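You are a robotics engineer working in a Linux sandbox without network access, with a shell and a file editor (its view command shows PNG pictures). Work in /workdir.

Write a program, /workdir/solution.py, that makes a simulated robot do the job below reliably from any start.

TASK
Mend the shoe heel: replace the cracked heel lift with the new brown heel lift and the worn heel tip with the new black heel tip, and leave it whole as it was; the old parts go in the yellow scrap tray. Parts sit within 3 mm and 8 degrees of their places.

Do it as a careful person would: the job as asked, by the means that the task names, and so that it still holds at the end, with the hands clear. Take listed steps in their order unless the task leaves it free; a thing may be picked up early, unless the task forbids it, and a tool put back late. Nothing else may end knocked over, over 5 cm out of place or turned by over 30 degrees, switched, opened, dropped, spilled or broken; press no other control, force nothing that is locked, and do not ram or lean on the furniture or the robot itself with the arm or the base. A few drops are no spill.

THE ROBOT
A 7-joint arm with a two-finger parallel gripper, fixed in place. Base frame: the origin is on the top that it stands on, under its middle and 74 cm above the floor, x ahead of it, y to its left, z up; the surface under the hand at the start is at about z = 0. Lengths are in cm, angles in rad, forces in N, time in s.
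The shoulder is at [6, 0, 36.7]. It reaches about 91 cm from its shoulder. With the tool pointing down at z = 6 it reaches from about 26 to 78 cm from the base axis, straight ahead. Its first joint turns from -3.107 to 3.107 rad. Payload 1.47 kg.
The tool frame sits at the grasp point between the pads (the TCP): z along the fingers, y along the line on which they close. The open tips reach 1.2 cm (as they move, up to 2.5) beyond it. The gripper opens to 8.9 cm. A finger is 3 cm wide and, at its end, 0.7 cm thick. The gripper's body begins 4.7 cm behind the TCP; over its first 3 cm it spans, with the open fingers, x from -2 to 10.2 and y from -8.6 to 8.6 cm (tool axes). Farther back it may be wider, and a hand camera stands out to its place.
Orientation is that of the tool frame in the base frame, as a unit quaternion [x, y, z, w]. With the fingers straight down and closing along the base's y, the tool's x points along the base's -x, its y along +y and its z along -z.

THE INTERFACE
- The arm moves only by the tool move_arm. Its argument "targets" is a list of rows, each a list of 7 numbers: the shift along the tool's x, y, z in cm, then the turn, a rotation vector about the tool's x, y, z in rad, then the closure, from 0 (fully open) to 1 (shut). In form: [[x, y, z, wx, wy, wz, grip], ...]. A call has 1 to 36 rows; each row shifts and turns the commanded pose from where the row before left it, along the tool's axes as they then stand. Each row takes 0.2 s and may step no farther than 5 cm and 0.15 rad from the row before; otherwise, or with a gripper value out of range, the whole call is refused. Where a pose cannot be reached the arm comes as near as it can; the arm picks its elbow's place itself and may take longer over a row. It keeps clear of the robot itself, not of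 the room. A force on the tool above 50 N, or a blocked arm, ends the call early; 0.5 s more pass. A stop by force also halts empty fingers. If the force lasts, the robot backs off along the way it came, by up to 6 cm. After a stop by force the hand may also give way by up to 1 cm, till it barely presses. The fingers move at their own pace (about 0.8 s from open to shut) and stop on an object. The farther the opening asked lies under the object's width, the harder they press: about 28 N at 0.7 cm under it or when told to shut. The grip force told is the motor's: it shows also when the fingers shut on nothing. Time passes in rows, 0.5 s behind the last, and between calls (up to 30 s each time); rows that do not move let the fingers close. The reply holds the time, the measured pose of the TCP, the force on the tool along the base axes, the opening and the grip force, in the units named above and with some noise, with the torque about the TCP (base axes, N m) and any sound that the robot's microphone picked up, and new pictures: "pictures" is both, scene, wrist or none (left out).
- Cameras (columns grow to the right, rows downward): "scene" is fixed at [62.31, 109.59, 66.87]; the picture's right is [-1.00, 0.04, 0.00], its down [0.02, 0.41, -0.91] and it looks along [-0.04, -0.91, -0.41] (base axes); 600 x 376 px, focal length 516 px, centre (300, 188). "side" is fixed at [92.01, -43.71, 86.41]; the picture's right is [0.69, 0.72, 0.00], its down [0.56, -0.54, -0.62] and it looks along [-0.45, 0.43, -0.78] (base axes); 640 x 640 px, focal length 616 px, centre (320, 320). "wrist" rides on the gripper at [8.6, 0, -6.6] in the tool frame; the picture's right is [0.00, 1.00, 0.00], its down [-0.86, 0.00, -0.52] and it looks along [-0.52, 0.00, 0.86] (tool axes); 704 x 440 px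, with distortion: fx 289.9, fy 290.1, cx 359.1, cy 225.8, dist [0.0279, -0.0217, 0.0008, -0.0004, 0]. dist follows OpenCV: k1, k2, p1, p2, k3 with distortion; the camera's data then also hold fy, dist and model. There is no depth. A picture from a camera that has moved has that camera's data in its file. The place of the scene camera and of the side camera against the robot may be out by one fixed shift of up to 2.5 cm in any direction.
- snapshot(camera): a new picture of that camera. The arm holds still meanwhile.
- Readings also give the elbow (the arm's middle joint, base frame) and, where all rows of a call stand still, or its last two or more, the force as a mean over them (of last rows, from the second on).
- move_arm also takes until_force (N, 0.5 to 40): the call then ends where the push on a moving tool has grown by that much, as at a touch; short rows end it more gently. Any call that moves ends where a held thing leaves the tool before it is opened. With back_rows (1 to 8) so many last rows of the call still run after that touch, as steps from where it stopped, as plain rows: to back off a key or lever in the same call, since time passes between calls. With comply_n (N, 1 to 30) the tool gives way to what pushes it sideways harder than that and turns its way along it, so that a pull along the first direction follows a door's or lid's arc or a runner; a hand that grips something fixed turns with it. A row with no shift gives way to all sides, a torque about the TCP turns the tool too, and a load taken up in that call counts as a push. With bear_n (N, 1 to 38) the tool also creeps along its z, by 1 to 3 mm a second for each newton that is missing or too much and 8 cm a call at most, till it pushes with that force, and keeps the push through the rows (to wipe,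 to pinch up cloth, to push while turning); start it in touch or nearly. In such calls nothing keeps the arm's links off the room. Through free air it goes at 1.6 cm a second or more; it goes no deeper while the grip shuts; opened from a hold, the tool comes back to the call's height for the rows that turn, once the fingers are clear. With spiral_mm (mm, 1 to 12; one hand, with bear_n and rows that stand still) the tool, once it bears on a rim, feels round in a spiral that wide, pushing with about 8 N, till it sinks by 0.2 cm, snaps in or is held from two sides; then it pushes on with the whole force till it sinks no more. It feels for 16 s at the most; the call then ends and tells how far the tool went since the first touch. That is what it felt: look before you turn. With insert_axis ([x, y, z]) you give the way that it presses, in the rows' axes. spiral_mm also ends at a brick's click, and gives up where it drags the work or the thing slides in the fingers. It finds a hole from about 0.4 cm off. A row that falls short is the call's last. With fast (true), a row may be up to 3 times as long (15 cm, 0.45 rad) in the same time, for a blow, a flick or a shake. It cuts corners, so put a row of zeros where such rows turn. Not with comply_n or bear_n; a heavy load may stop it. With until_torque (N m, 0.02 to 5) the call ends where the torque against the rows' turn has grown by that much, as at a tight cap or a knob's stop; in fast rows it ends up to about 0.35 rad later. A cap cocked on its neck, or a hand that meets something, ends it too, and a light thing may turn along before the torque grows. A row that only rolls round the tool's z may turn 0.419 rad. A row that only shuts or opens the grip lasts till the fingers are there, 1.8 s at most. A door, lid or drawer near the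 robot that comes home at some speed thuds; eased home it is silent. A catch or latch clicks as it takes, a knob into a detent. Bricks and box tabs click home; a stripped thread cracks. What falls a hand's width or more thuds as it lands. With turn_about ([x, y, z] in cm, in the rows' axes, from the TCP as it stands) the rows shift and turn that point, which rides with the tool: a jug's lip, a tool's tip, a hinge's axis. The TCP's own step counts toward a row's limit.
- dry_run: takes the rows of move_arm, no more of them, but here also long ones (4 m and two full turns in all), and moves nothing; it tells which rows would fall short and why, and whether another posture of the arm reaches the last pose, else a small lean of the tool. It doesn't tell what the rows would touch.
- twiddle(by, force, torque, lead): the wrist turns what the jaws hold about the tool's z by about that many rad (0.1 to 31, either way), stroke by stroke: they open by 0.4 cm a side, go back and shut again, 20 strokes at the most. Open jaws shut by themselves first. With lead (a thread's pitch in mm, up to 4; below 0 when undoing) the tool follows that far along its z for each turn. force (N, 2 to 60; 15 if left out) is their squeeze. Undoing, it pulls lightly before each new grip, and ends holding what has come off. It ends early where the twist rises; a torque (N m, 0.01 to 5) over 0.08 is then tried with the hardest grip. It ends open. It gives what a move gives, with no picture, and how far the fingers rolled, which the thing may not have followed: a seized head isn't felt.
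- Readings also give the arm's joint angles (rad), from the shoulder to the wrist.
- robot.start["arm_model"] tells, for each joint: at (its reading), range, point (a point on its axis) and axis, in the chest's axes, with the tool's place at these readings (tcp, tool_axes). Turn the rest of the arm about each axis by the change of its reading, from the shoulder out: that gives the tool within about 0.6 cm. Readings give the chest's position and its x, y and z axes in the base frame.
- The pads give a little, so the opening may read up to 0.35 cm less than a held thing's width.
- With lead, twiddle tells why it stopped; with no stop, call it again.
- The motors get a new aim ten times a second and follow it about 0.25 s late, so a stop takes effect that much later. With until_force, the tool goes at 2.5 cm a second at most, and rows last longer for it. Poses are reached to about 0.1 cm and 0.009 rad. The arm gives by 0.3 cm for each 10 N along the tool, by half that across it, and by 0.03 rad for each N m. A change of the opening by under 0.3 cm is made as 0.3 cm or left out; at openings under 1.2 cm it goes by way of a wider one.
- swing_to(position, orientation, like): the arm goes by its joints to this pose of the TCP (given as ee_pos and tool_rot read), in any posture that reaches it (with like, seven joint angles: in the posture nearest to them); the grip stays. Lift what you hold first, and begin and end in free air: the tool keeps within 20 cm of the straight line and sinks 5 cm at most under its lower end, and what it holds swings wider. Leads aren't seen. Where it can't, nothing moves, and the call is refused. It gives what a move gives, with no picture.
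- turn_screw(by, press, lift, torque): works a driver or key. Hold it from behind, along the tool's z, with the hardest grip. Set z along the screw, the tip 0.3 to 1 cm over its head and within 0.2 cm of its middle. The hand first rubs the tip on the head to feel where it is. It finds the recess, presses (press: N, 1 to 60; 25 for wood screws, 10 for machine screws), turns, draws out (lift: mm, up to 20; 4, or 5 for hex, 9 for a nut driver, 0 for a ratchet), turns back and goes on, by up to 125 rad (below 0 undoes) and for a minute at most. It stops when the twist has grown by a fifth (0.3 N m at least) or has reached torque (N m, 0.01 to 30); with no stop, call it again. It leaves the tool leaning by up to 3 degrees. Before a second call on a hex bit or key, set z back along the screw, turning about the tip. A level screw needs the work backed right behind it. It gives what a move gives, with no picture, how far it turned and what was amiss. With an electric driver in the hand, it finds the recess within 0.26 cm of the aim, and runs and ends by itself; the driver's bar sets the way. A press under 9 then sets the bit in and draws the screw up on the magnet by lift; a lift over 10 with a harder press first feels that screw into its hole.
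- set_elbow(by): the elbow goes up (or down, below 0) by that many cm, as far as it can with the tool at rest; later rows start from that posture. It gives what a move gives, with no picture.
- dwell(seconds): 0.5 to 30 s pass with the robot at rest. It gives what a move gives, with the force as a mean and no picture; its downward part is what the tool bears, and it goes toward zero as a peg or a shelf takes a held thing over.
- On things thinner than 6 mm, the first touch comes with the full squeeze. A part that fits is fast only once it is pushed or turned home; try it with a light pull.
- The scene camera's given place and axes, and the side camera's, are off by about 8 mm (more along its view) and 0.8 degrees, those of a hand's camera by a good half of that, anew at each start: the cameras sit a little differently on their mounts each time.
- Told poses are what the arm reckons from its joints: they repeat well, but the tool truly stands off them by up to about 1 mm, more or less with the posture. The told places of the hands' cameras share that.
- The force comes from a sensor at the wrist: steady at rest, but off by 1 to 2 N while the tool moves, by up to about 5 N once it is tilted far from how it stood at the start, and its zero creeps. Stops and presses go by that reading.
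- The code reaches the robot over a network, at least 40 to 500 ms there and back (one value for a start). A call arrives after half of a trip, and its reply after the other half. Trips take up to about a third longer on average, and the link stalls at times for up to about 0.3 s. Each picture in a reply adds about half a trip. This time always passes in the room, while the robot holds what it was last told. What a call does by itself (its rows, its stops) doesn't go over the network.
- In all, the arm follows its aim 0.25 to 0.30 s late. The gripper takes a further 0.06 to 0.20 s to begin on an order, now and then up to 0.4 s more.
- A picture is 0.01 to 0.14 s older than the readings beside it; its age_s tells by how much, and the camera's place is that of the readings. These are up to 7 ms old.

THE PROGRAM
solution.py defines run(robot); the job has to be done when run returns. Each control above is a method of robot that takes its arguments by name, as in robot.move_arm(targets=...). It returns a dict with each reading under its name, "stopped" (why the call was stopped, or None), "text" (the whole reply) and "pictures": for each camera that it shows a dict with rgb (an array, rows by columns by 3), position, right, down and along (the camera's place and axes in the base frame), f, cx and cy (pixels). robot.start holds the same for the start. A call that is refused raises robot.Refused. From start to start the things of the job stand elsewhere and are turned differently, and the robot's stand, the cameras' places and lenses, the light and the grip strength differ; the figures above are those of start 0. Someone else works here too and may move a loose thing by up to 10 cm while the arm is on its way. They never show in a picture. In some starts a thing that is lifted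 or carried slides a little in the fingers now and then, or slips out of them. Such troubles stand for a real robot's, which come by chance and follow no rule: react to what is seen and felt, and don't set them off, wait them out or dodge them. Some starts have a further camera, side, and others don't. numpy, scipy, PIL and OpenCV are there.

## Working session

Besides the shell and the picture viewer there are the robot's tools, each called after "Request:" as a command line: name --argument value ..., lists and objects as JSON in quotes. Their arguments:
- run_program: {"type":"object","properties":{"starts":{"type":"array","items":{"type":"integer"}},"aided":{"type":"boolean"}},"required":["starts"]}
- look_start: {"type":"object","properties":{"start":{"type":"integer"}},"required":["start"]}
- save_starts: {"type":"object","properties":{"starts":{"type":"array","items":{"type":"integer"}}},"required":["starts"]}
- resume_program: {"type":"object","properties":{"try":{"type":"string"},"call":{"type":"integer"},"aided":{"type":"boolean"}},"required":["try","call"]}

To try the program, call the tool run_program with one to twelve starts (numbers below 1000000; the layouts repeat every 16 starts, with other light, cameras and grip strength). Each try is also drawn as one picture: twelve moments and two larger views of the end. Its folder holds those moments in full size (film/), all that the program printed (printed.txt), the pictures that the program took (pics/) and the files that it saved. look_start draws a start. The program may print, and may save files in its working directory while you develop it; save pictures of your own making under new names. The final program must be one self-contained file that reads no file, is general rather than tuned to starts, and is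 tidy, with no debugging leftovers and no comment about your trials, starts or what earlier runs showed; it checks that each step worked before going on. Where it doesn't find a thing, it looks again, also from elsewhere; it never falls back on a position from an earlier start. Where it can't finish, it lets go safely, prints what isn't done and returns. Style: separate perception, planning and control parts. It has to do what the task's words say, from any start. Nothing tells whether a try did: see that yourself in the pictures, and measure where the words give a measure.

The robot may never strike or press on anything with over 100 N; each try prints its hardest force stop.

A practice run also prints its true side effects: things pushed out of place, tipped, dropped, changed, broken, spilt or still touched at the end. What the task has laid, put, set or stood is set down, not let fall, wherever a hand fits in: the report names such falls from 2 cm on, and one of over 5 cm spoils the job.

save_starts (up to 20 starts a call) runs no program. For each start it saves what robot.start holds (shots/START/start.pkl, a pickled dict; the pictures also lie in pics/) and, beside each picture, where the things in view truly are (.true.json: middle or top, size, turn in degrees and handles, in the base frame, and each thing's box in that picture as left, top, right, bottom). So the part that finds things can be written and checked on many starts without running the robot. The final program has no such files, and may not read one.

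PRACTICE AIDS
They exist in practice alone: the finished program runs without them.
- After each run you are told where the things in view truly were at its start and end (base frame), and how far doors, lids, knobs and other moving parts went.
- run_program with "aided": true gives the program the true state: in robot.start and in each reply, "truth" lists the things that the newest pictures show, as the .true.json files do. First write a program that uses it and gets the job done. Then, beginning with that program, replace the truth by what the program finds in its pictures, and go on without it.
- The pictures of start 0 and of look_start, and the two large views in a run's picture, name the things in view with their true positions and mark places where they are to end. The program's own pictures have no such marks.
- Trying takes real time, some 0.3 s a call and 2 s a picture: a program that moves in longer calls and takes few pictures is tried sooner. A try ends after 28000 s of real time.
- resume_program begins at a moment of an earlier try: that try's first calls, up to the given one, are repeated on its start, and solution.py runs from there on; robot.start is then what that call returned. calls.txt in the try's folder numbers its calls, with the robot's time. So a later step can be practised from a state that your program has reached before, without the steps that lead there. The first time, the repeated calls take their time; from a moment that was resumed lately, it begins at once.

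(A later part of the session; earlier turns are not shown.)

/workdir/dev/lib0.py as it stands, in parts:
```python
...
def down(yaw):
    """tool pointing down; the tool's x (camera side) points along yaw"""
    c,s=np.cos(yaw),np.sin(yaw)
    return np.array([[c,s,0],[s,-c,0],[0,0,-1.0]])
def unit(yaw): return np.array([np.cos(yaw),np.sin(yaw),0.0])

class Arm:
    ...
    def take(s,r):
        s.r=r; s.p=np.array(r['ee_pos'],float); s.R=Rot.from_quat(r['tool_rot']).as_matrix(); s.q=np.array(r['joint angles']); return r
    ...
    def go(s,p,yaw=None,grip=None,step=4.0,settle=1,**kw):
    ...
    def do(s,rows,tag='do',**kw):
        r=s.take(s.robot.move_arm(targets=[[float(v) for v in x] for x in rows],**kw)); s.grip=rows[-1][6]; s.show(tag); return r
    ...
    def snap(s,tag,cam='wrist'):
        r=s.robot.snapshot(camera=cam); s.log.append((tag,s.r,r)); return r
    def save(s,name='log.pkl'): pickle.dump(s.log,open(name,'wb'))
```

View /workdir/view/a.png

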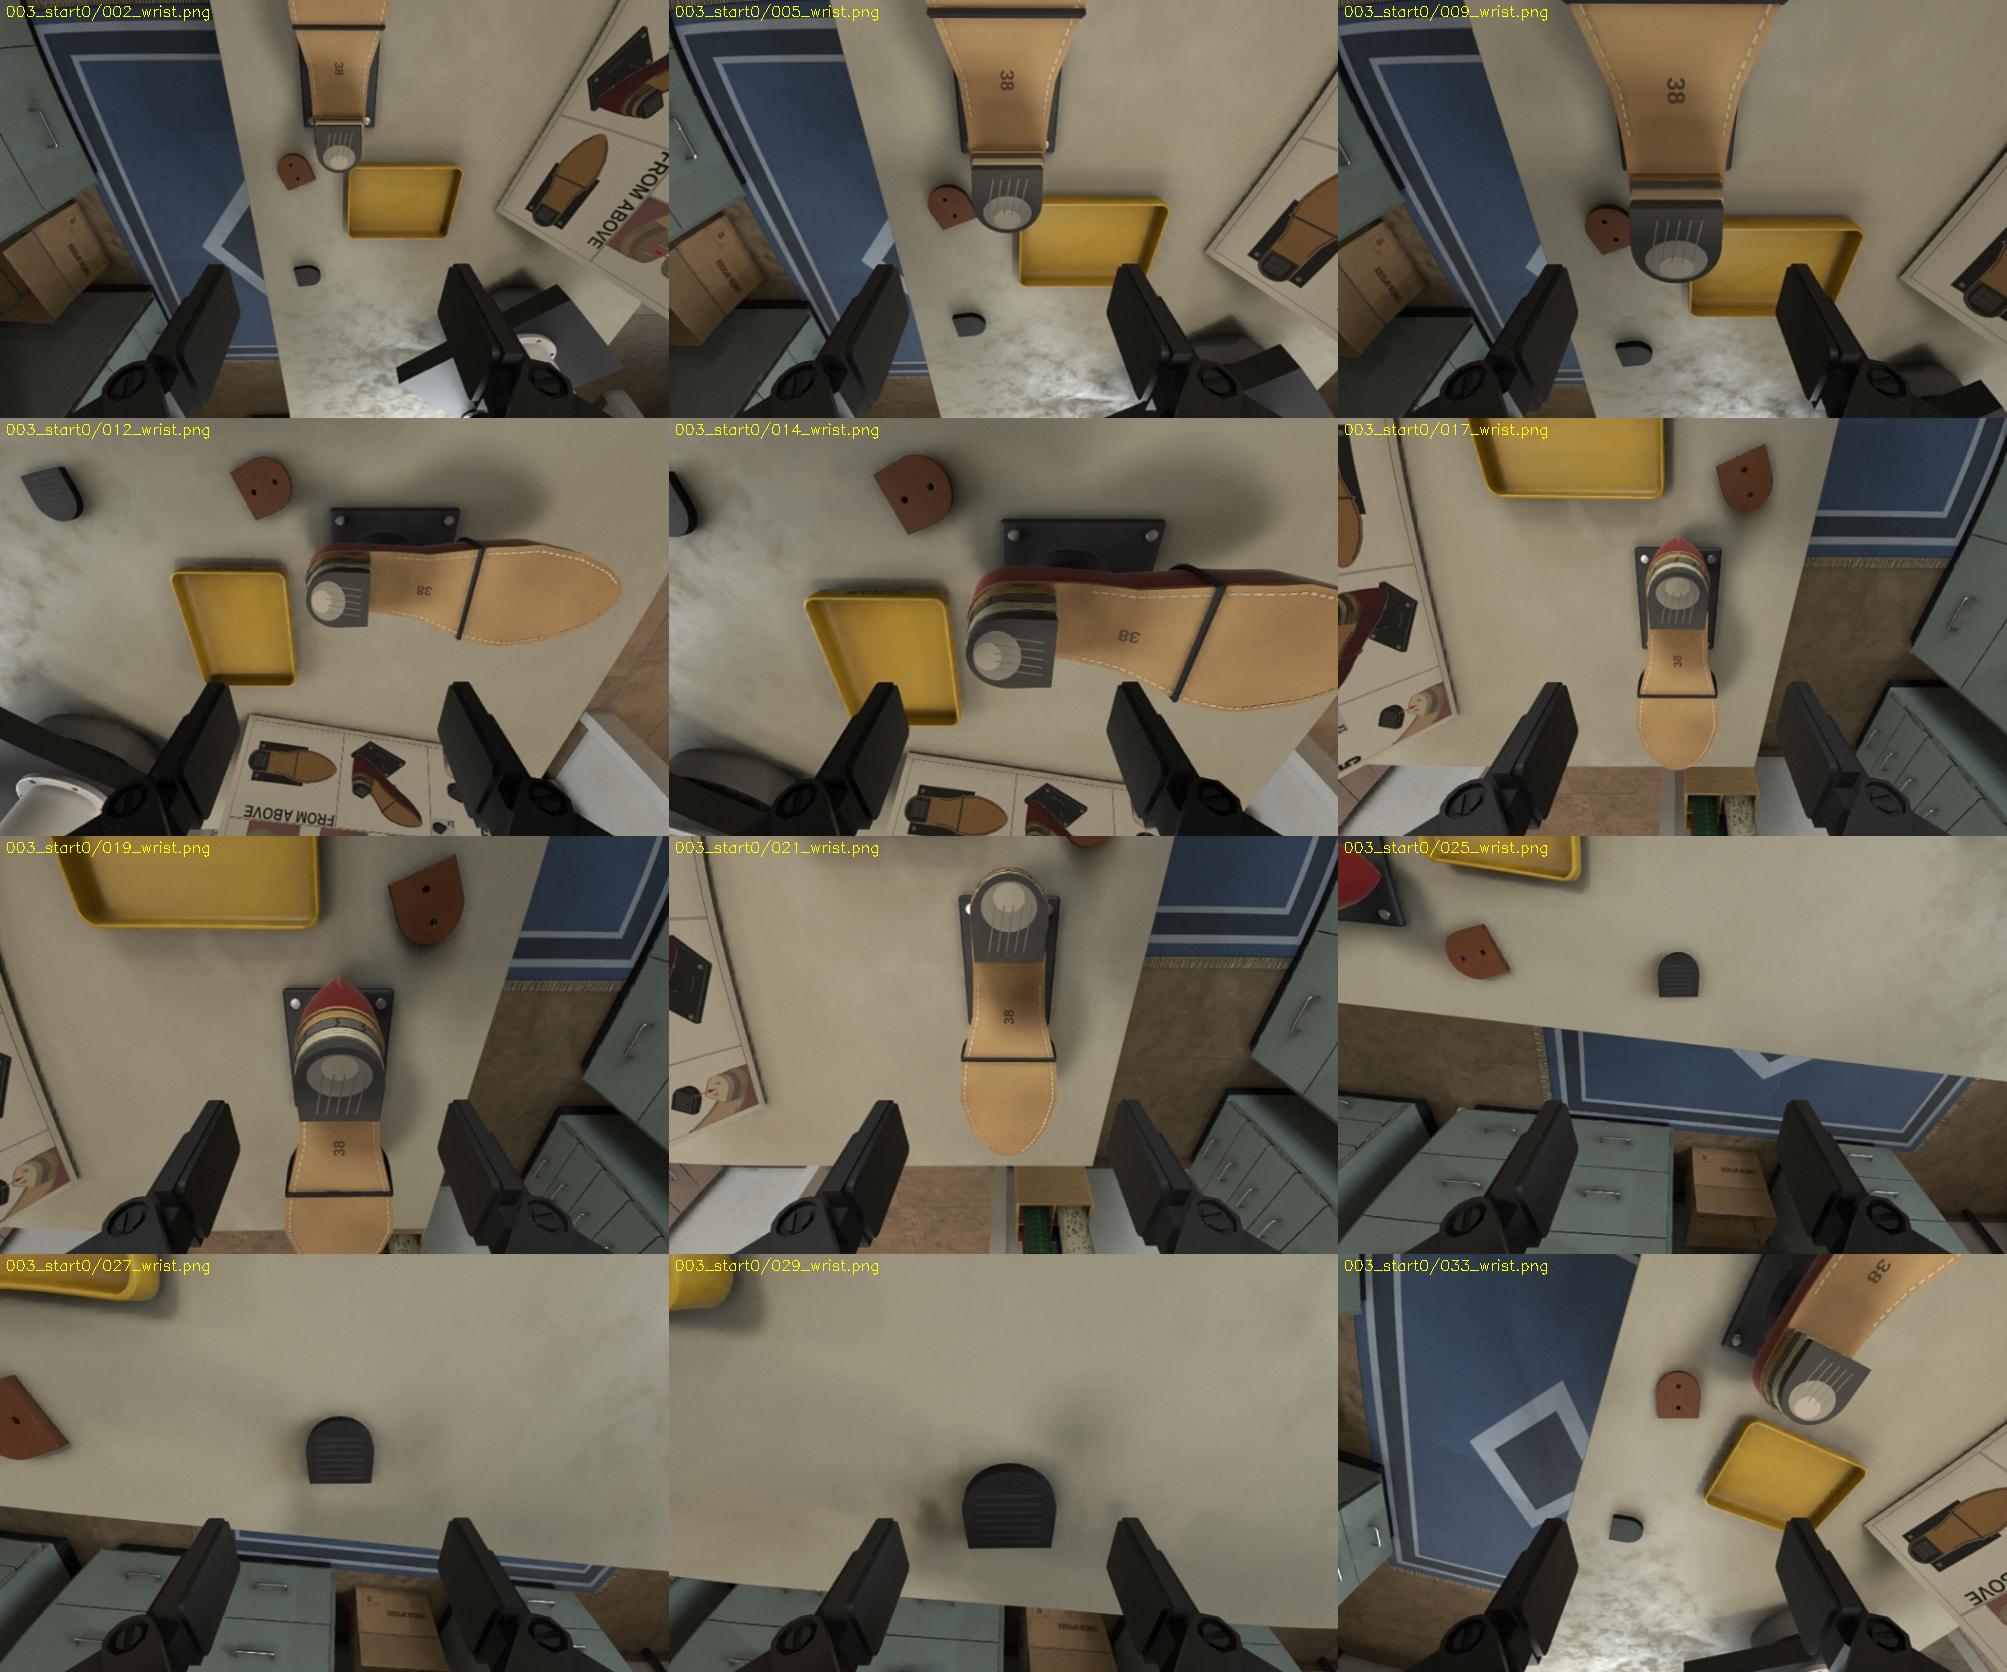

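```bash
cd /workdir; cat > dev/ex2.py <<'EOF'
def run(robot):
    a=Arm(robot)
    T={t['name']:t for t in robot.start['truth']}
    h=np.array(T['worn heel tip']['centre']); yaw=np.radians(T['worn heel tip']['yaw'])
    u=unit(yaw)
    a.go([45,10,25],yaw+np.pi)
    a.go([47,13,5])
    for g in (0.0,0.2,0.35,0.45,0.5,0.7,1.0):
        a.do([[0]*6+[g]]*3,'grip')
        a.go([47,13,3.2 if g>0.1 else 2.2])
        a.do([[0,0,0.1,0,0,0,g]]*16,'touch %g'%g,until_force=3)
        print(a.r['text'].split('joint angles')[0].replace('\n',' | '))
        a.do([[0,0,0,0,0,0,g]]*3,'rest')
        a.go([47,13,5]); a.snap('open%g'%g)
    a.go([47,13,22],grip=0.25)
    c=h-u*0.7
    a.go([c[0],c[1],22],yaw+np.pi)
    a.save()
EOF
cat dev/lib0.py dev/ex2.py > solution.py
```

```text
(no output)
```

Request:
run_program --starts '[0]' --aided true

```text
start 0: the program ran to its end; ended at 65 s after 46 calls; force stops 0; side effects: none; picture: runs/004_start0/film.png
truly, at the start (base frame, cm): beige heel lift middle [57.2, -4.9, 10.1], turned 135.0 degrees; brown heel lift middle [57.0, 5.2, 0.5], turned -22.0 degrees; cream heel lift middle [57.2, -4.9, 11.9], turned 135.0 degrees; black heel tip middle [40.9, 20.0, 0.5], turned -127.0 degrees; cracked heel lift middle [57.2, -4.9, 11.0], turned 135.0 degrees; worn heel tip middle [57.2, -4.9, 12.8], turned 135.0 degrees; heel scrap top [41.5, -3.0, 0.4], turned 135.0 degrees; leaflet middle [31.4, -36.1, 13.3], turned 122.0 degrees; yellow scrap tray middle [41.5, -3.0, 1.3], turned 135.0 degrees
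truly, at the end (base frame, cm): beige heel lift middle [57.2, -4.9, 10.1], turned 135.0 degrees; brown heel lift middle [57.0, 5.2, 0.5], turned -22.0 degrees; cream heel lift middle [57.2, -4.9, 11.9], turned 135.0 degrees; black heel tip middle [40.9, 20.0, 0.5], turned -127.0 degrees; cracked heel lift middle [57.2, -4.9, 11.0], turned 135.0 degrees; worn heel tip middle [57.2, -4.9, 12.8], turned 135.0 degrees; heel scrap top [41.5, -3.0, 0.4], turned 135.0 degrees; yellow scrap tray middle [41.5, -3.0, 1.3], turned 135.0 degrees; leaflet middle [31.4, -36.1, 13.3], turned 122.0 degrees
0011  0.0026 -0.    ] F [-0.3, -0.2, 0.1] M [0.01, -0.05, 0.0] open 2.67 0.0 stop None q [ 0.16  0.54  0.11  2.35 -0.23  0.26  1.26]
touch 0.7 t 51.0 p [46.98 13.02  2.51]  F [0.1, 0.0, 0.1] M [0.01, 0.02, 0.0] open 2.67 0.0 stop stopped in row 9: the force on the tool changed by as much as was asked; the commanded pose now lies on the row's line, as far along as the tool got q [ 0.17  0.56  0.1   2.35 -0.23  0.24  1.26]
time: 51.0 | ee_pos: [46.98, 13.02, 2.51] | tool_rot: [0.924, -0.382, 0.0, 0.001] | wrist_force: [0.1, 0.0, 0.1] | moment: [0.01, 0.02, 0.0] | opening: 2.67 | gripper_force: 0.0 | 
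rest t 52.2 p [46.99 13.01  2.52]  F [0.1, 0.1, -0.2] M [-0.01, 0.02, 0.0] open 2.67 0.1 stop None q [ 0.17  0.56  0.1   2.35 -0.23  0.24  1.26]
go t 53.3 p [46.97 12.96  4.98] err [-0.03 -0.04 -0.02] rot [ 0.  0. -0.] F [-0.4, -0.2, 0.2] M [0.03, -0.05, 0.0] open 2.67 0.1 stop None q [ 0.14  0.48  0.13  2.37 -0.21  0.3   1.25]
grip t 55.4 p [47.   12.99  4.98]  F [-0.2, 0.1, 0.3] M [-0.02, -0.03, 0.0] open 0.0 22.8 stop None q [ 0.14  0.48  0.14  2.37 -0.2   0.3   1.24]
go t 56.4 p [47.05 13.02  3.17] err [ 0.05  0.02 -0.03] rot [ 0.0045  0.0003 -0.    ] F [-0.5, -0.2, 0.0] M [0.02, -0.07, 0.0] open 0.0 22.3 stop None q [ 0.16  0.55  0.11  2.35 -0.22  0.25  1.25]
touch 1 t 59.0 p [46.95 12.94  2.45]  F [-0.6, -0.2, 0.4] M [0.02, -0.09, 0.01] open 0.0 23.0 stop stopped in row 10: the force on the tool changed by as much as was asked; the commanded pose now lies on the row's line, as far along as the tool got q [ 0.17  0.56  0.1   2.35 -0.22  0.24  1.25]
time: 59.0 | ee_pos: [46.95, 12.94, 2.45] | tool_rot: [0.924, -0.383, -0.001, -0.001] | wrist_force: [-0.6, -0.2, 0.4] | moment: [0.02, -0.09, 0.01] | opening: 0.0 | gripper_force: 23.0 | 
rest t 60.2 p [46.94 12.95  2.45]  F [-0.5, -0.5, 0.1] M [0.05, -0.07, 0.01] open 0.0 22.1 stop None q [ 0.17  0.56  0.1   2.35 -0.22  0.24  1.25]
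go t 61.2 p [47.06 13.06  5.03] err [0.06 0.06 0.03] rot [-0.0045 -0.0003 -0.    ] F [-0.2, -0.3, 0.2] M [0.05, -0.02, 0.0] open 0.0 22.9 stop None q [ 0.16  0.48  0.12  2.37 -0.2   0.3   1.25]
go t 63.1 p [46.93 12.95 21.92] err [-0.07 -0.05 -0.08] rot [ 0.0011 -0.0026 -0.0026] F [-0.5, 0.3, -0.2] M [-0.03, -0.07, 0.0] open 6.63 0.1 stop None q [ 0.08  0.02  0.22  2.35 -0.01  0.76  1.1 ]
go t 65.3 p [57.81 -5.35 21.97] err [ 0.12  0.04 -0.03] rot [ 0.0018 -0.0008  0.0058] F [-0.3, -0.1, 0.3] M [0.02, -0.04, 0.01] open 6.63 0.1 stop None q [-0.14  0.29  0.04  1.99 -0.01  0.86  0.69]
```

```bash
cd /workdir; d=$(ls -d runs/* | tail -1); grep -E "^(touch|rest|time|grip)" $d/printed.txt | cut -c1-230; cat $d/calls.txt | tail -5 | cut -c1-200
```

```text
grip t 7.5 p [47.14 13.    4.99]  F [-0.5, 0.0, -0.1] M [-0.01, -0.08, 0.0] open 8.87 0.0 stop None q [ 0.11  0.49  0.16  2.37 -0.25  0.3   1.27]
touch 0 t 11.6 p [47.08 13.03  1.26]  F [-0.3, 0.3, 0.3] M [-0.04, -0.02, 0.0] open 8.87 0.1 stop stopped in row 12: the force on the tool changed by as much as was asked; the commanded pose now lies on the row's line, as far alon
time: 11.6 | ee_pos: [47.08, 13.03, 1.26] | tool_rot: [0.923, -0.384, 0.002, 0.001] | wrist_force: [-0.3, 0.3, 0.3] | moment: [-0.04, -0.02, 0.0] | opening: 8.87 | gripper_force: 0.1 | 
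rest t 12.8 p [47.08 13.03  1.26]  F [-0.2, 0.3, 0.4] M [-0.02, -0.04, 0.0] open 8.87 0.1 stop None q [ 0.17  0.61  0.1   2.33 -0.28  0.21  1.31]
grip t 15.4 p [46.92 12.95  4.95]  F [-0.3, 0.3, 0.1] M [-0.03, -0.04, 0.0] open 7.07 0.0 stop None q [ 0.12  0.49  0.15  2.37 -0.24  0.3   1.27]
touch 0.2 t 20.4 p [47.   13.02  1.86]  F [-0.3, -0.4, 1.0] M [0.02, 0.02, 0.0] open 7.07 0.0 stop stopped in row 16: the force on the tool changed by as much as was asked; the commanded pose now lies on the row's line, as far alo
time: 20.4 | ee_pos: [47.0, 13.02, 1.86] | tool_rot: [0.923, -0.384, 0.0, 0.001] | wrist_force: [-0.3, -0.4, 1.0] | moment: [0.02, 0.02, 0.0] | opening: 7.07 | gripper_force: 0.0 | 
rest t 21.6 p [47.01 13.04  1.86]  F [-0.1, -0.4, 1.0] M [0.01, 0.03, 0.0] open 7.07 0.0 stop None q [ 0.16  0.59  0.11  2.34 -0.26  0.23  1.3 ]
grip t 24.4 p [46.95 12.96  4.99]  F [0.1, 0.1, 0.1] M [-0.02, 0.0, 0.0] open 5.8 0.1 stop None q [ 0.12  0.48  0.15  2.37 -0.23  0.29  1.26]
touch 0.35 t 28.5 p [47.06 13.01  2.17]  F [-0.8, 0.1, 0.7] M [-0.04, -0.09, 0.01] open 5.8 0.1 stop stopped in row 12: the force on the tool changed by as much as was asked; the commanded pose now lies on the row's line, as far a
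time: 28.5 | ee_pos: [47.06, 13.01, 2.17] | tool_rot: [0.924, -0.384, 0.001, 0.001] | wrist_force: [-0.8, 0.1, 0.7] | moment: [-0.04, -0.09, 0.01] | opening: 5.8 | gripper_force: 0.1 | 
rest t 29.7 p [47.07 13.02  2.17]  F [-0.6, 0.2, 0.6] M [-0.04, -0.07, 0.0] open 5.8 0.1 stop None q [ 0.16  0.58  0.1   2.34 -0.26  0.24  1.29]
grip t 32.3 p [46.91 13.04  4.97]  F [0.0, 0.0, 0.0] M [0.0, 0.01, 0.0] open 4.87 0.1 stop None q [ 0.14  0.49  0.14  2.37 -0.23  0.3   1.27]
touch 0.45 t 36.2 p [47.06 12.96  2.34]  F [-0.6, -0.1, 0.7] M [0.0, -0.06, 0.0] open 4.87 0.1 stop stopped in row 11: the force on the tool changed by as much as was asked; the commanded pose now lies on the row's line, as far al
time: 36.2 | ee_pos: [47.06, 12.96, 2.34] | tool_rot: [0.924, -0.384, 0.001, 0.001] | wrist_force: [-0.6, -0.1, 0.7] | moment: [0.0, -0.06, 0.0] | opening: 4.87 | gripper_force: 0.1 | 
rest t 37.4 p [47.06 12.96  2.34]  F [-0.6, -0.1, 0.6] M [0.0, -0.05, 0.0] open 4.87 0.1 stop None q [ 0.17  0.57  0.1   2.34 -0.25  0.24  1.28]
grip t 40.0 p [47.   12.94  5.  ]  F [-0.1, -0.1, 0.2] M [0.02, -0.01, 0.0] open 4.4 0.1 stop None q [ 0.12  0.49  0.15  2.37 -0.22  0.3   1.25]
touch 0.5 t 43.6 p [47.02 13.03  2.39]  F [-0.4, -0.1, 0.3] M [-0.01, -0.01, 0.01] open 4.4 0.1 stop stopped in row 10: the force on the tool changed by as much as was asked; the commanded pose now lies on the row's line, as far a
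time: 43.6 | ee_pos: [47.02, 13.03, 2.39] | tool_rot: [0.924, -0.383, 0.0, 0.001] | wrist_force: [-0.4, -0.1, 0.3] | moment: [-0.01, -0.01, 0.01] | opening: 4.4 | gripper_force: 0.1 | 
rest t 44.8 p [47.04 13.04  2.39]  F [-0.2, 0.2, 0.0] M [-0.02, -0.02, 0.01] open 4.4 0.0 stop None q [ 0.17  0.57  0.1   2.34 -0.24  0.24  1.28]
grip t 47.6 p [46.99 13.03  4.96]  F [-0.7, 0.0, 0.2] M [0.01, -0.11, 0.0] open 2.67 0.0 stop None q [ 0.14  0.49  0.13  2.37 -0.21  0.3   1.25]
touch 0.7 t 51.0 p [46.98 13.02  2.51]  F [0.1, 0.0, 0.1] M [0.01, 0.02, 0.0] open 2.67 0.0 stop stopped in row 9: the force on the tool changed by as much as was asked; the commanded pose now lies on the row's line, as far along 
time: 51.0 | ee_pos: [46.98, 13.02, 2.51] | tool_rot: [0.924, -0.382, 0.0, 0.001] | wrist_force: [0.1, 0.0, 0.1] | moment: [0.01, 0.02, 0.0] | opening: 2.67 | gripper_force: 0.0 | 
rest t 52.2 p [46.99 13.01  2.52]  F [0.1, 0.1, -0.2] M [-0.01, 0.02, 0.0] open 2.67 0.1 stop None q [ 0.17  0.56  0.1   2.35 -0.23  0.24  1.26]
grip t 55.4 p [47.   12.99  4.98]  F [-0.2, 0.1, 0.3] M [-0.02, -0.03, 0.0] open 0.0 22.8 stop None q [ 0.14  0.48  0.14  2.37 -0.2   0.3   1.24]
touch 1 t 59.0 p [46.95 12.94  2.45]  F [-0.6, -0.2, 0.4] M [0.02, -0.09, 0.01] open 0.0 23.0 stop stopped in row 10: the force on the tool changed by as much as was asked; the commanded pose now lies on the row's line, as far alo
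time: 59.0 | ee_pos: [46.95, 12.94, 2.45] | tool_rot: [0.924, -0.383, -0.001, -0.001] | wrist_force: [-0.6, -0.2, 0.4] | moment: [0.02, -0.09, 0.01] | opening: 0.0 | gripper_force: 23.0 | 
rest t 60.2 p [46.94 12.95  2.45]  F [-0.5, -0.5, 0.1] M [0.05, -0.07, 0.01] open 0.0 22.1 stop None q [ 0.17  0.56  0.1   2.35 -0.22  0.24  1.25]
42 60.2 s move_arm
43 61.2 s move_arm
44 61.3 s snapshot
45 63.1 s move_arm
46 65.3 s move_arm
```

```bash
cd /workdir; cat > dev/ex3.py <<'EOF'
def run(robot):
    a=Arm(robot); g=0.25
    def pr(tag):
        print(tag,a.r['time'],a.p,np.round(Rot.from_matrix(a.R@down(np.radians(-45)).T).as_rotvec(),4),a.q)
    def do(rows,tag):
        a.take(robot.move_arm(targets=rows)); pr(tag)
    pr('start')
    for k in range(3): do([[0,0,0,0,0,0,g]],'zero')
    for k in range(8): do([[0.02,0,0,0,0,0,g]],'x.02')
    for k in range(8): do([[0,0.02,0,0,0,0,g]],'y.02')
    for k in range(4):
        do([[0,0,2,0,0,0,g]],'down2'); do([[0,0,0,0,0,0,g]],'zero')
        do([[0,0,-2,0,0,0,g]],'up2'); do([[0,0,0,0,0,0,g]],'zero')
    for k in range(8): do([[0,0,0.3,0,0,0,g]],'z.3')
    for k in range(6): do([[0,0,0,0,0,0.004,g]],'wz.004')
    for k in range(6): do([[0,0,0,0.002,0,0,g]],'wx.002')
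EOF
cat dev/lib0.py dev/ex3.py > solution.py
```

```text
(no output)
```

Request:
resume_program --try "runs/004_start0" --call 46 --aided true

```text
start 0: the program ran to its end; ended at 111 s after 55 calls; force stops 0; side effects: none; picture: runs/005_start0/film.png
truly, at the start (base frame, cm): beige heel lift middle [57.2, -4.9, 10.1], turned 135.0 degrees; brown heel lift middle [57.0, 5.2, 0.5], turned -22.0 degrees; cream heel lift middle [57.2, -4.9, 11.9], turned 135.0 degrees; black heel tip middle [40.9, 20.0, 0.5], turned -127.0 degrees; cracked heel lift middle [57.2, -4.9, 11.0], turned 135.0 degrees; worn heel tip middle [57.2, -4.9, 12.8], turned 135.0 degrees; heel scrap top [41.5, -3.0, 0.4], turned 135.0 degrees; leaflet middle [31.4, -36.1, 13.3], turned 122.0 degrees; yellow scrap tray middle [41.5, -3.0, 1.3], turned 135.0 degrees
truly, at the end (base frame, cm): beige heel lift middle [57.2, -4.9, 10.1], turned 135.0 degrees; brown heel lift middle [57.0, 5.2, 0.5], turned -22.0 degrees; cream heel lift middle [57.2, -4.9, 11.9], turned 135.0 degrees; black heel tip middle [40.9, 20.0, 0.5], turned -127.0 degrees; cracked heel lift middle [57.2, -4.9, 11.0], turned 135.0 degrees; worn heel tip middle [57.2, -4.9, 12.8], turned 135.0 degrees; heel scrap top [41.5, -3.0, 0.4], turned 135.0 degrees; yellow scrap tray middle [41.5, -3.0, 1.3], turned 135.0 degrees; leaflet middle [31.4, -36.1, 13.3], turned 122.0 degrees
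6 -5.62 20.01] [ 0.0018 -0.0008  0.0058] [-0.136  0.326  0.03   2.009 -0.01   0.806  0.679]
up2 93.4 [57.76 -5.6  21.93] [ 0.0018 -0.0008  0.0058] [-0.136  0.293  0.03   1.993 -0.009  0.855  0.677]
zero 94.2 [57.76 -5.61 22.05] [ 0.0018 -0.0008  0.0058] [-0.136  0.291  0.03   1.991 -0.009  0.857  0.677]
z.3 95.1 [57.78 -5.6  21.7 ] [ 0.0018 -0.0008  0.0058] [-0.136  0.298  0.028  1.993 -0.009  0.848  0.677]
z.3 95.9 [57.79 -5.61 21.38] [ 0.0018 -0.0008  0.0058] [-0.134  0.304  0.028  1.997 -0.009  0.841  0.677]
z.3 96.7 [57.77 -5.57 21.07] [0.0026 0.0011 0.0058] [-0.134  0.309  0.028  2.    -0.009  0.834  0.677]
z.3 97.5 [57.8  -5.61 20.76] [ 0.0018 -0.0008  0.0058] [-0.134  0.314  0.028  2.002 -0.009  0.826  0.677]
z.3 98.3 [57.83 -5.59 20.55] [ 0.0018 -0.0008  0.0058] [-0.134  0.318  0.028  2.004 -0.009  0.82   0.677]
z.3 99.1 [57.82 -5.59 20.25] [ 0.0018 -0.0008  0.0058] [-0.134  0.323  0.028  2.005 -0.01   0.812  0.677]
z.3 99.9 [57.79 -5.6  19.87] [ 0.0018 -0.0008  0.0058] [-0.134  0.33   0.028  2.009 -0.01   0.805  0.679]
z.3 100.8 [57.8  -5.59 19.64] [ 0.0018 -0.0008  0.0058] [-0.134  0.333  0.028  2.011 -0.01   0.798  0.679]
wz.004 101.6 [57.79 -5.59 19.64] [ 0.0018 -0.0008 -0.0031] [-0.133  0.332  0.026  2.012 -0.009  0.798  0.688]
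wz.004 102.4 [57.79 -5.59 19.64] [ 0.0018 -0.0008 -0.0031] [-0.133  0.332  0.026  2.012 -0.009  0.798  0.686]
wz.004 103.2 [57.79 -5.59 19.64] [ 0.0018 -0.0008 -0.012 ] [-0.131  0.332  0.024  2.012 -0.009  0.798  0.695]
wz.004 104.0 [57.79 -5.59 19.64] [ 0.0018 -0.0008 -0.012 ] [-0.131  0.332  0.024  2.012 -0.009  0.798  0.695]
wz.004 104.9 [57.79 -5.59 19.64] [ 0.0018 -0.0008 -0.012 ] [-0.131  0.332  0.024  2.012 -0.009  0.798  0.695]
wz.004 105.7 [57.79 -5.59 19.63] [ 0.0018 -0.0008 -0.0202] [-0.129  0.332  0.023  2.012 -0.009  0.796  0.703]
wx.002 106.5 [57.79 -5.59 19.63] [ 0.0018 -0.0008 -0.0202] [-0.129  0.332  0.023  2.012 -0.009  0.796  0.703]
wx.002 107.3 [57.79 -5.59 19.63] [ 0.0018 -0.0008 -0.0202] [-0.131  0.332  0.023  2.012 -0.009  0.796  0.703]
wx.002 108.1 [57.79 -5.59 19.63] [ 0.0018 -0.0008 -0.0202] [-0.129  0.332  0.023  2.012 -0.009  0.796  0.703]
wx.002 108.9 [57.79 -5.59 19.63] [ 0.0018 -0.0008 -0.0202] [-0.131  0.332  0.023  2.012 -0.009  0.796  0.703]
wx.002 109.9 [57.79 -5.59 19.63] [ 0.0018 -0.0008 -0.0202] [-0.129  0.332  0.023  2.012 -0.009  0.796  0.703]
wx.002 110.7 [57.82 -5.54 19.65] [ 0.0077 -0.0075 -0.0202] [-1.330e-01  3.300e-01  2.600e-02  2.018e+00 -2.000e-03  7.890e-01
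  6.960e-01]
```

```bash
cd /workdir; d=$(ls -d runs/* | tail -1); cat $d/printed.txt | cut -c1-200 | head -32
```

```text
start 65.3 [57.79 -5.36 22.  ] [ 0.0018 -0.0008  0.0058] [-0.14   0.293  0.038  1.991 -0.012  0.857  0.686]
zero 66.1 [57.77 -5.32 22.01] [ 0.0018 -0.0008  0.0058] [-0.14   0.293  0.038  1.993 -0.012  0.855  0.686]
zero 66.9 [57.78 -5.33 22.01] [ 0.0018 -0.0008  0.0058] [-0.14   0.293  0.038  1.991 -0.012  0.855  0.686]
zero 67.7 [57.78 -5.33 22.01] [ 0.0018 -0.0008  0.0058] [-0.14   0.293  0.038  1.991 -0.012  0.855  0.686]
x.02 68.6 [57.78 -5.33 22.01] [ 0.0018 -0.0008  0.0058] [-0.14   0.293  0.038  1.991 -0.012  0.855  0.686]
x.02 69.4 [57.78 -5.33 22.01] [ 0.0018 -0.0008  0.0058] [-0.14   0.293  0.038  1.991 -0.012  0.855  0.686]
x.02 70.2 [57.79 -5.41 21.99] [ 0.0018 -0.0008  0.0058] [-0.141  0.293  0.038  1.991 -0.012  0.855  0.684]
x.02 71.0 [57.79 -5.4  21.99] [ 0.0018 -0.0008  0.0058] [-0.141  0.293  0.038  1.991 -0.012  0.855  0.684]
x.02 71.8 [57.88 -5.41 21.99] [ 0.0018 -0.0008  0.0058] [-0.141  0.297  0.038  1.988 -0.012  0.857  0.684]
x.02 72.7 [57.87 -5.41 21.98] [ 0.0018 -0.0008  0.0058] [-0.141  0.297  0.038  1.988 -0.012  0.857  0.684]
x.02 73.5 [57.87 -5.41 21.98] [ 0.0018 -0.0008  0.0058] [-0.141  0.297  0.038  1.988 -0.012  0.857  0.684]
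x.02 74.3 [57.87 -5.41 21.98] [ 0.0018 -0.0008  0.0058] [-0.141  0.297  0.038  1.988 -0.012  0.857  0.684]
y.02 75.1 [57.87 -5.41 21.98] [ 0.0018 -0.0008  0.0058] [-0.141  0.297  0.038  1.988 -0.012  0.857  0.684]
y.02 75.9 [57.87 -5.53 21.98] [ 0.0018 -0.0008  0.0058] [-0.141  0.297  0.038  1.988 -0.012  0.857  0.681]
y.02 76.8 [57.87 -5.52 21.98] [ 0.0018 -0.0008  0.0058] [-0.141  0.297  0.038  1.988 -0.012  0.857  0.682]
y.02 77.6 [57.87 -5.52 21.98] [ 0.0018 -0.0008  0.0058] [-0.141  0.297  0.038  1.988 -0.012  0.857  0.682]
y.02 78.4 [57.87 -5.52 21.98] [ 0.0018 -0.0008  0.0058] [-0.141  0.297  0.038  1.988 -0.012  0.857  0.682]
y.02 79.2 [57.79 -5.52 21.98] [ 0.0018 -0.0008  0.0058] [-0.141  0.293  0.038  1.991 -0.012  0.855  0.681]
y.02 80.0 [57.8  -5.52 21.99] [ 0.0018 -0.0008  0.0058] [-0.141  0.293  0.038  1.991 -0.012  0.855  0.681]
y.02 80.8 [57.8  -5.52 21.98] [ 0.0018 -0.0008  0.0058] [-0.141  0.293  0.038  1.991 -0.012  0.855  0.681]
down2 81.7 [57.82 -5.63 20.09] [ 0.0018 -0.0008  0.0058] [-0.141  0.326  0.035  2.007 -0.014  0.806  0.681]
zero 82.5 [57.76 -5.6  20.03] [ 0.0018 -0.0008  0.0058] [-0.141  0.326  0.035  2.009 -0.014  0.806  0.681]
up2 83.3 [57.7  -5.59 21.97] [ 0.0018 -0.0008  0.0058] [-0.141  0.291  0.035  1.995 -0.01   0.855  0.679]
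zero 84.1 [57.75 -5.6  22.01] [ 0.0018 -0.0008  0.0058] [-0.141  0.291  0.035  1.993 -0.01   0.855  0.679]
down2 85.0 [57.84 -5.62 20.05] [ 0.0018 -0.0008  0.0058] [-0.14   0.328  0.033  2.005 -0.012  0.808  0.681]
zero 85.8 [57.8  -5.61 20.03] [ 0.0018 -0.0008  0.0058] [-0.14   0.326  0.033  2.007 -0.012  0.806  0.681]
up2 86.7 [57.69 -5.62 22.  ] [ 0.0018 -0.0008  0.0058] [-0.14   0.291  0.033  1.995 -0.01   0.855  0.679]
zero 87.6 [57.73 -5.63 22.02] [ 0.0018 -0.0008  0.0058] [-0.14   0.291  0.033  1.993 -0.01   0.857  0.679]
down2 88.4 [57.75 -5.61 20.  ] [ 0.0018 -0.0008  0.0058] [-0.138  0.326  0.031  2.009 -0.012  0.806  0.679]
zero 89.2 [57.74 -5.6  20.01] [ 0.0018 -0.0008  0.0058] [-0.138  0.325  0.031  2.011 -0.012  0.805  0.679]
up2 90.2 [57.73 -5.6  22.  ] [ 0.0018 -0.0008  0.0058] [-0.138  0.291  0.031  1.993 -0.009  0.857  0.677]
zero 91.0 [57.75 -5.6  22.02] [ 0.0018 -0.0008  0.0058] [-0.138  0.291  0.031  1.991 -0.009  0.857  0.677]
```

```bash
cd /workdir; cat > dev/lib0.py <<'EOF'
import numpy as np, cv2, pickle, time
from scipy.spatial.transform import Rotation as Rot

def wrap(a): return (a+np.pi)%(2*np.pi)-np.pi
def down(yaw):
    """tool pointing down; the tool's x (camera side) points along yaw"""
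    c,s=np.cos(yaw),np.sin(yaw)
    return np.array([[c,s,0],[s,-c,0],[0,0,-1.0]])
def unit(yaw): return np.array([np.cos(yaw),np.sin(yaw),0.0])
def G(w): return float(np.clip(1-w/8.9,0,1))

class Arm:
    def __init__(s,robot,grip=0.0):
        s.robot=robot; s.take(robot.start); s.grip=grip; s.log=[]; s.cp=s.p.copy(); s.cR=s.R.copy()
    def take(s,r):
        s.r=r; s.p=np.array(r['ee_pos'],float); s.R=Rot.from_quat(r['tool_rot']).as_matrix(); s.q=np.array(r['joint angles']); return r
    @property
    def yaw(s): return np.arctan2(s.cR[1,0],s.cR[0,0])
    def rows(s,p,yaw,grip,step=4.0,turn=0.14):
        y0=s.yaw
        az0=np.arctan2(s.p[1],s.p[0]-6); az=np.arctan2(p[1],p[0]-6)
        r0=s.q[6]+wrap(az0-y0-s.q[6]); r1=wrap(az-yaw)
        dy=(az-az0)-(r1-r0)
        n=max(1,int(np.ceil(max(np.linalg.norm(p-s.cp)/step,abs(dy)/turn)-1e-6)))
        out=[];Rk=s.cR
        for k in range(n):
            Rn=down(y0+dy*(k+1)/n)
            out.append(list(Rk.T@(p-s.cp)/n)+list(Rot.from_matrix(Rk.T@Rn).as_rotvec())+[grip]); Rk=Rn
        return [[float(v) for v in r] for r in out]
    def send(s,rows,**kw):
        p0=s.cp.copy()
        r=s.take(s.robot.move_arm(targets=[[float(v) for v in x] for x in rows],**kw)); s.grip=rows[-1][6]
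        for x in rows:
            s.cp=s.cp+s.cR@np.array(x[:3]); s.cR=s.cR@Rot.from_rotvec(x[3:6]).as_matrix()
        if r['stopped'] or 'bear_n' in kw:
            d=s.cp-p0; L=np.linalg.norm(d)
            if L>1e-6 and 'bear_n' not in kw and 'on the row' in r['stopped']: s.cp=p0+d/L*((s.p-p0)@d/L)
            else: s.cp=s.p.copy()
        if np.linalg.norm(r['wrist_force'])<2.5:
            e=s.p-s.cp; s.cp+=e-np.clip(e,-0.09,0.09)
            e=Rot.from_matrix(s.R@s.cR.T).as_rotvec(); s.cR=Rot.from_rotvec(e-np.clip(e,-0.006,0.006)).as_matrix()@s.cR
        return r
    def go(s,p,yaw=None,grip=None,step=4.0,settle=1,tag='go',**kw):
        yaw=s.yaw if yaw is None else yaw
        if grip is not None: s.grip=grip
        p=np.array(p,float)
        rows=s.rows(p,yaw,s.grip,step)+[[0]*6+[s.grip]]*settle
        while rows:
            r=s.send(rows[:36],**kw); rows=rows[36:]
            if r['stopped']: break
        s.show(tag,p,down(yaw)); return r
    def z(s,z,**kw): return s.go([s.cp[0],s.cp[1],z],**kw)
    def do(s,rows,tag='do',**kw):
        r=s.send(rows,**kw); s.show(tag); return r
    def jaws(s,w): return s.do([[0]*6+[G(w)]]*2,'jaws')
    def show(s,tag,p=None,R=None):
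        r=s.r
        e='' if p is None else 'err %s rot %s'%(np.round(s.p-p,2),np.round(Rot.from_matrix(s.R@R.T).as_rotvec(),3))
        print(tag,'t',r['time'],'p',s.p,e,'F',r['wrist_force'],'M',r['moment'],'open',r['opening'],r['gripper_force'],'stop',r['stopped'] and r['stopped'][:90],[l for l in r['text'].split('\n') if 'sound' in l or 'micro' in l or 'heard' in l])
    def snap(s,tag,cam='wrist'):
        r=s.robot.snapshot(camera=cam); s.log.append((tag,s.r,r)); 
        if 'truth' in r: s.T={t['name']:t for t in r['truth']}
        return r
    def save(s,name='log.pkl'): pickle.dump(s.log,open(name,'wb'))
    def tr(s,*names):
        for n in names:
            for k,t in s.T.items():
                if k.startswith(n): print('   truth',k,t['centre'],t['yaw'],t['tilt'])
EOF
cat > dev/ex4.py <<'EOF'
def run(robot):
    a=Arm(robot)
    T={t['name']:t for t in robot.start['truth']}
    h=np.array([57.2,-4.87,0]); yaw=np.radians(135)
    tray=np.array([41.5,-3,0]); u=unit(yaw); Y=yaw+np.pi
    c=h-u*0.7
    a.go([c[0],c[1],30],Y,grip=G(6.2))
    def take(foot,name):
        a.go([c[0],c[1],20],Y,grip=G(6.2)); a.snap(name+' before')
        a.z(foot+0.12+2.36,step=2); a.snap(name+' around')
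        a.jaws(3.9); a.snap(name+' gripped')
        for k in range(6):
            a.z(a.cp[2]+0.25,tag='pull')
        a.z(19,step=0.5); a.snap(name+' lifted'); a.tr('worn','cream','cracked','beige')
    def put(p,z):
        a.z(22); a.go([p[0],p[1],22]); a.z(z+2.4+0.6); a.z(z+1.8,step=0.1,until_force=3,tag='touch'); a.jaws(6.2); a.z(a.cp[2]+4); a.snap('put'); a.z(22)
    take(12.3,'worn'); put(tray+unit(yaw+np.pi/2)*4,0.4)
    take(11.4,'cream'); put([47,13],0)
    take(10.5,'cracked'); put(tray-unit(yaw+np.pi/2)*4,0.4)
    a.go([c[0],c[1],20],Y); a.snap('pins20')
    a.z(16); a.snap('pins16')
    a.z(20); a.go([h[0],h[1],20],Y+np.pi/2); a.z(17); a.snap('pinsS17')
    a.z(22); a.go([h[0],h[1],22],Y)
    a.save()
EOF
cat dev/lib0.py dev/ex4.py > solution.py
```

```text
(no output)
```

Request:
run_program --starts '[0]' --aided true

```text
start 0: the program ran to its end; ended at 92 s after 77 calls; force stops 0; side effects: none; picture: runs/006_start0/film.png
truly, at the start (base frame, cm): beige heel lift middle [57.2, -4.9, 10.1], turned 135.0 degrees; brown heel lift middle [57.0, 5.2, 0.5], turned -22.0 degrees; cream heel lift middle [57.2, -4.9, 11.9], turned 135.0 degrees; black heel tip middle [40.9, 20.0, 0.5], turned -127.0 degrees; cracked heel lift middle [57.2, -4.9, 11.0], turned 135.0 degrees; worn heel tip middle [57.2, -4.9, 12.8], turned 135.0 degrees; heel scrap top [41.5, -3.0, 0.4], turned 135.0 degrees; leaflet middle [31.4, -36.1, 13.3], turned 122.0 degrees; yellow scrap tray middle [41.5, -3.0, 1.3], turned 135.0 degrees
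truly, at the end (base frame, cm): beige heel lift middle [57.2, -4.9, 10.1], turned 135.0 degrees; brown heel lift middle [57.0, 5.2, 0.5], turned -22.0 degrees; cream heel lift middle [46.5, 13.4, 0.5], turned 135.0 degrees; black heel tip middle [40.9, 20.0, 0.5], turned -127.0 degrees; cracked heel lift middle [44.2, 0.7, 0.9], turned 135.0 degrees; worn heel tip middle [38.5, -5.1, 0.9], turned 135.0 degrees; heel scrap top [41.7, -2.8, 0.4], turned 135.0 degrees; yellow scrap tray middle [41.7, -2.8, 1.3], turned 135.0 degrees; leaflet middle [31.4, -36.1, 13.3], turned 122.0 degrees
 p [57.74 -5.39 19.03] err [ 0.05 -0.03  0.03] rot [-0.003 -0.001 -0.003] F [-0.1, -0.2, -0.2] M [0.03, -0.03, 0.0] open 4.99 26.9 stop None []
   truth worn heel tip [38.0, -5.6, 0.9] 135.0 0
   truth cream heel lift [46.5, 13.4, 0.5] 135.0 0
   truth cracked heel lift [57.2, -4.9, 17.0] 135.0 0
   truth beige heel lift [57.2, -4.9, 10.1] 135.0 0
go t 69.7 p [57.71 -5.42 22.04] err [ 0.02 -0.06  0.04] rot [-0.003 -0.001 -0.003] F [-0.5, 0.4, -0.2] M [-0.05, -0.09, 0.0] open 4.99 27.4 stop None []
go t 71.3 p [44.3  -0.15 21.93] err [-0.03  0.02 -0.07] rot [-0.002  0.001 -0.003] F [-0.7, -0.1, 0.0] M [0.02, -0.12, 0.01] open 4.99 27.4 stop None []
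go t 73.1 p [44.3  -0.17  3.41] err [-0.03  0.    0.01] rot [-0.003 -0.001 -0.003] F [-0.5, 0.2, -0.4] M [-0.03, -0.07, 0.0] open 4.99 27.4 stop None []
touch t 75.1 p [44.36 -0.14  2.9 ] err [0.03 0.03 0.7 ] rot [-0.003 -0.001 -0.003] F [-0.5, -0.1, 0.3] M [0.0, -0.08, 0.01] open 4.99 27.3 stop stopped in row 7: the force on the tool changed by as much as was asked; the commanded pos []
jaws t 76.5 p [44.35 -0.14  2.89]  F [-1.1, -0.2, -0.1] M [-0.03, -0.1, 0.01] open 6.2 0.0 stop None []
go t 77.6 p [44.33 -0.15  6.86] err [ 0.    0.02 -0.04] rot [-0.003 -0.001 -0.003] F [-0.5, 0.2, -0.2] M [-0.04, -0.07, 0.0] open 6.2 0.0 stop None []
go t 79.3 p [44.34 -0.19 22.02] err [ 0.01 -0.02  0.02] rot [-0.003 -0.001 -0.003] F [-0.5, 0.0, -0.2] M [-0.01, -0.07, 0.0] open 6.2 0.1 stop None []
go t 80.9 p [57.76 -5.4  19.99] err [ 0.07 -0.04 -0.01] rot [-0.002  0.001 -0.003] F [-0.7, 0.1, 0.4] M [-0.02, -0.11, 0.0] open 6.2 0.0 stop None []
go t 82.1 p [57.67 -5.35 15.96] err [-0.02  0.01 -0.04] rot [-0.003 -0.001 -0.003] F [0.0, 0.1, 0.1] M [-0.02, -0.01, 0.0] open 6.2 0.1 stop None []
go t 83.2 p [57.66 -5.38 20.08] err [-0.03 -0.02  0.08] rot [-0.003 -0.001 -0.003] F [-0.2, 0.1, -0.1] M [-0.01, -0.02, 0.02] open 6.2 0.1 stop None []
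go t 86.5 p [57.19 -4.88 20.02] err [-0.01 -0.01  0.02] rot [-0.004 -0.002 -0.004] F [-0.2, 0.2, -0.1] M [-0.02, -0.03, 0.0] open 6.2 0.2 stop None []
go t 87.5 p [57.17 -4.83 16.99] err [-0.03  0.04 -0.01] rot [-0.004 -0.002 -0.006] F [-0.4, 0.2, 0.1] M [-0.02, -0.07, 0.0] open 6.2 0.0 stop None []
go t 88.8 p [57.18 -4.88 22.01] err [-0.02 -0.01  0.01] rot [-0.003 -0.003 -0.006] F [0.0, -0.1, 0.2] M [0.03, 0.0, 0.0] open 6.2 0.1 stop None []
go t 92.0 p [57.19 -4.88 22.02] err [-0.01 -0.01  0.02] rot [0.    0.    0.001] F [-0.1, 0.2, -0.3] M [-0.03, -0.02, 0.0] open 6.2 0.0 stop None []
```

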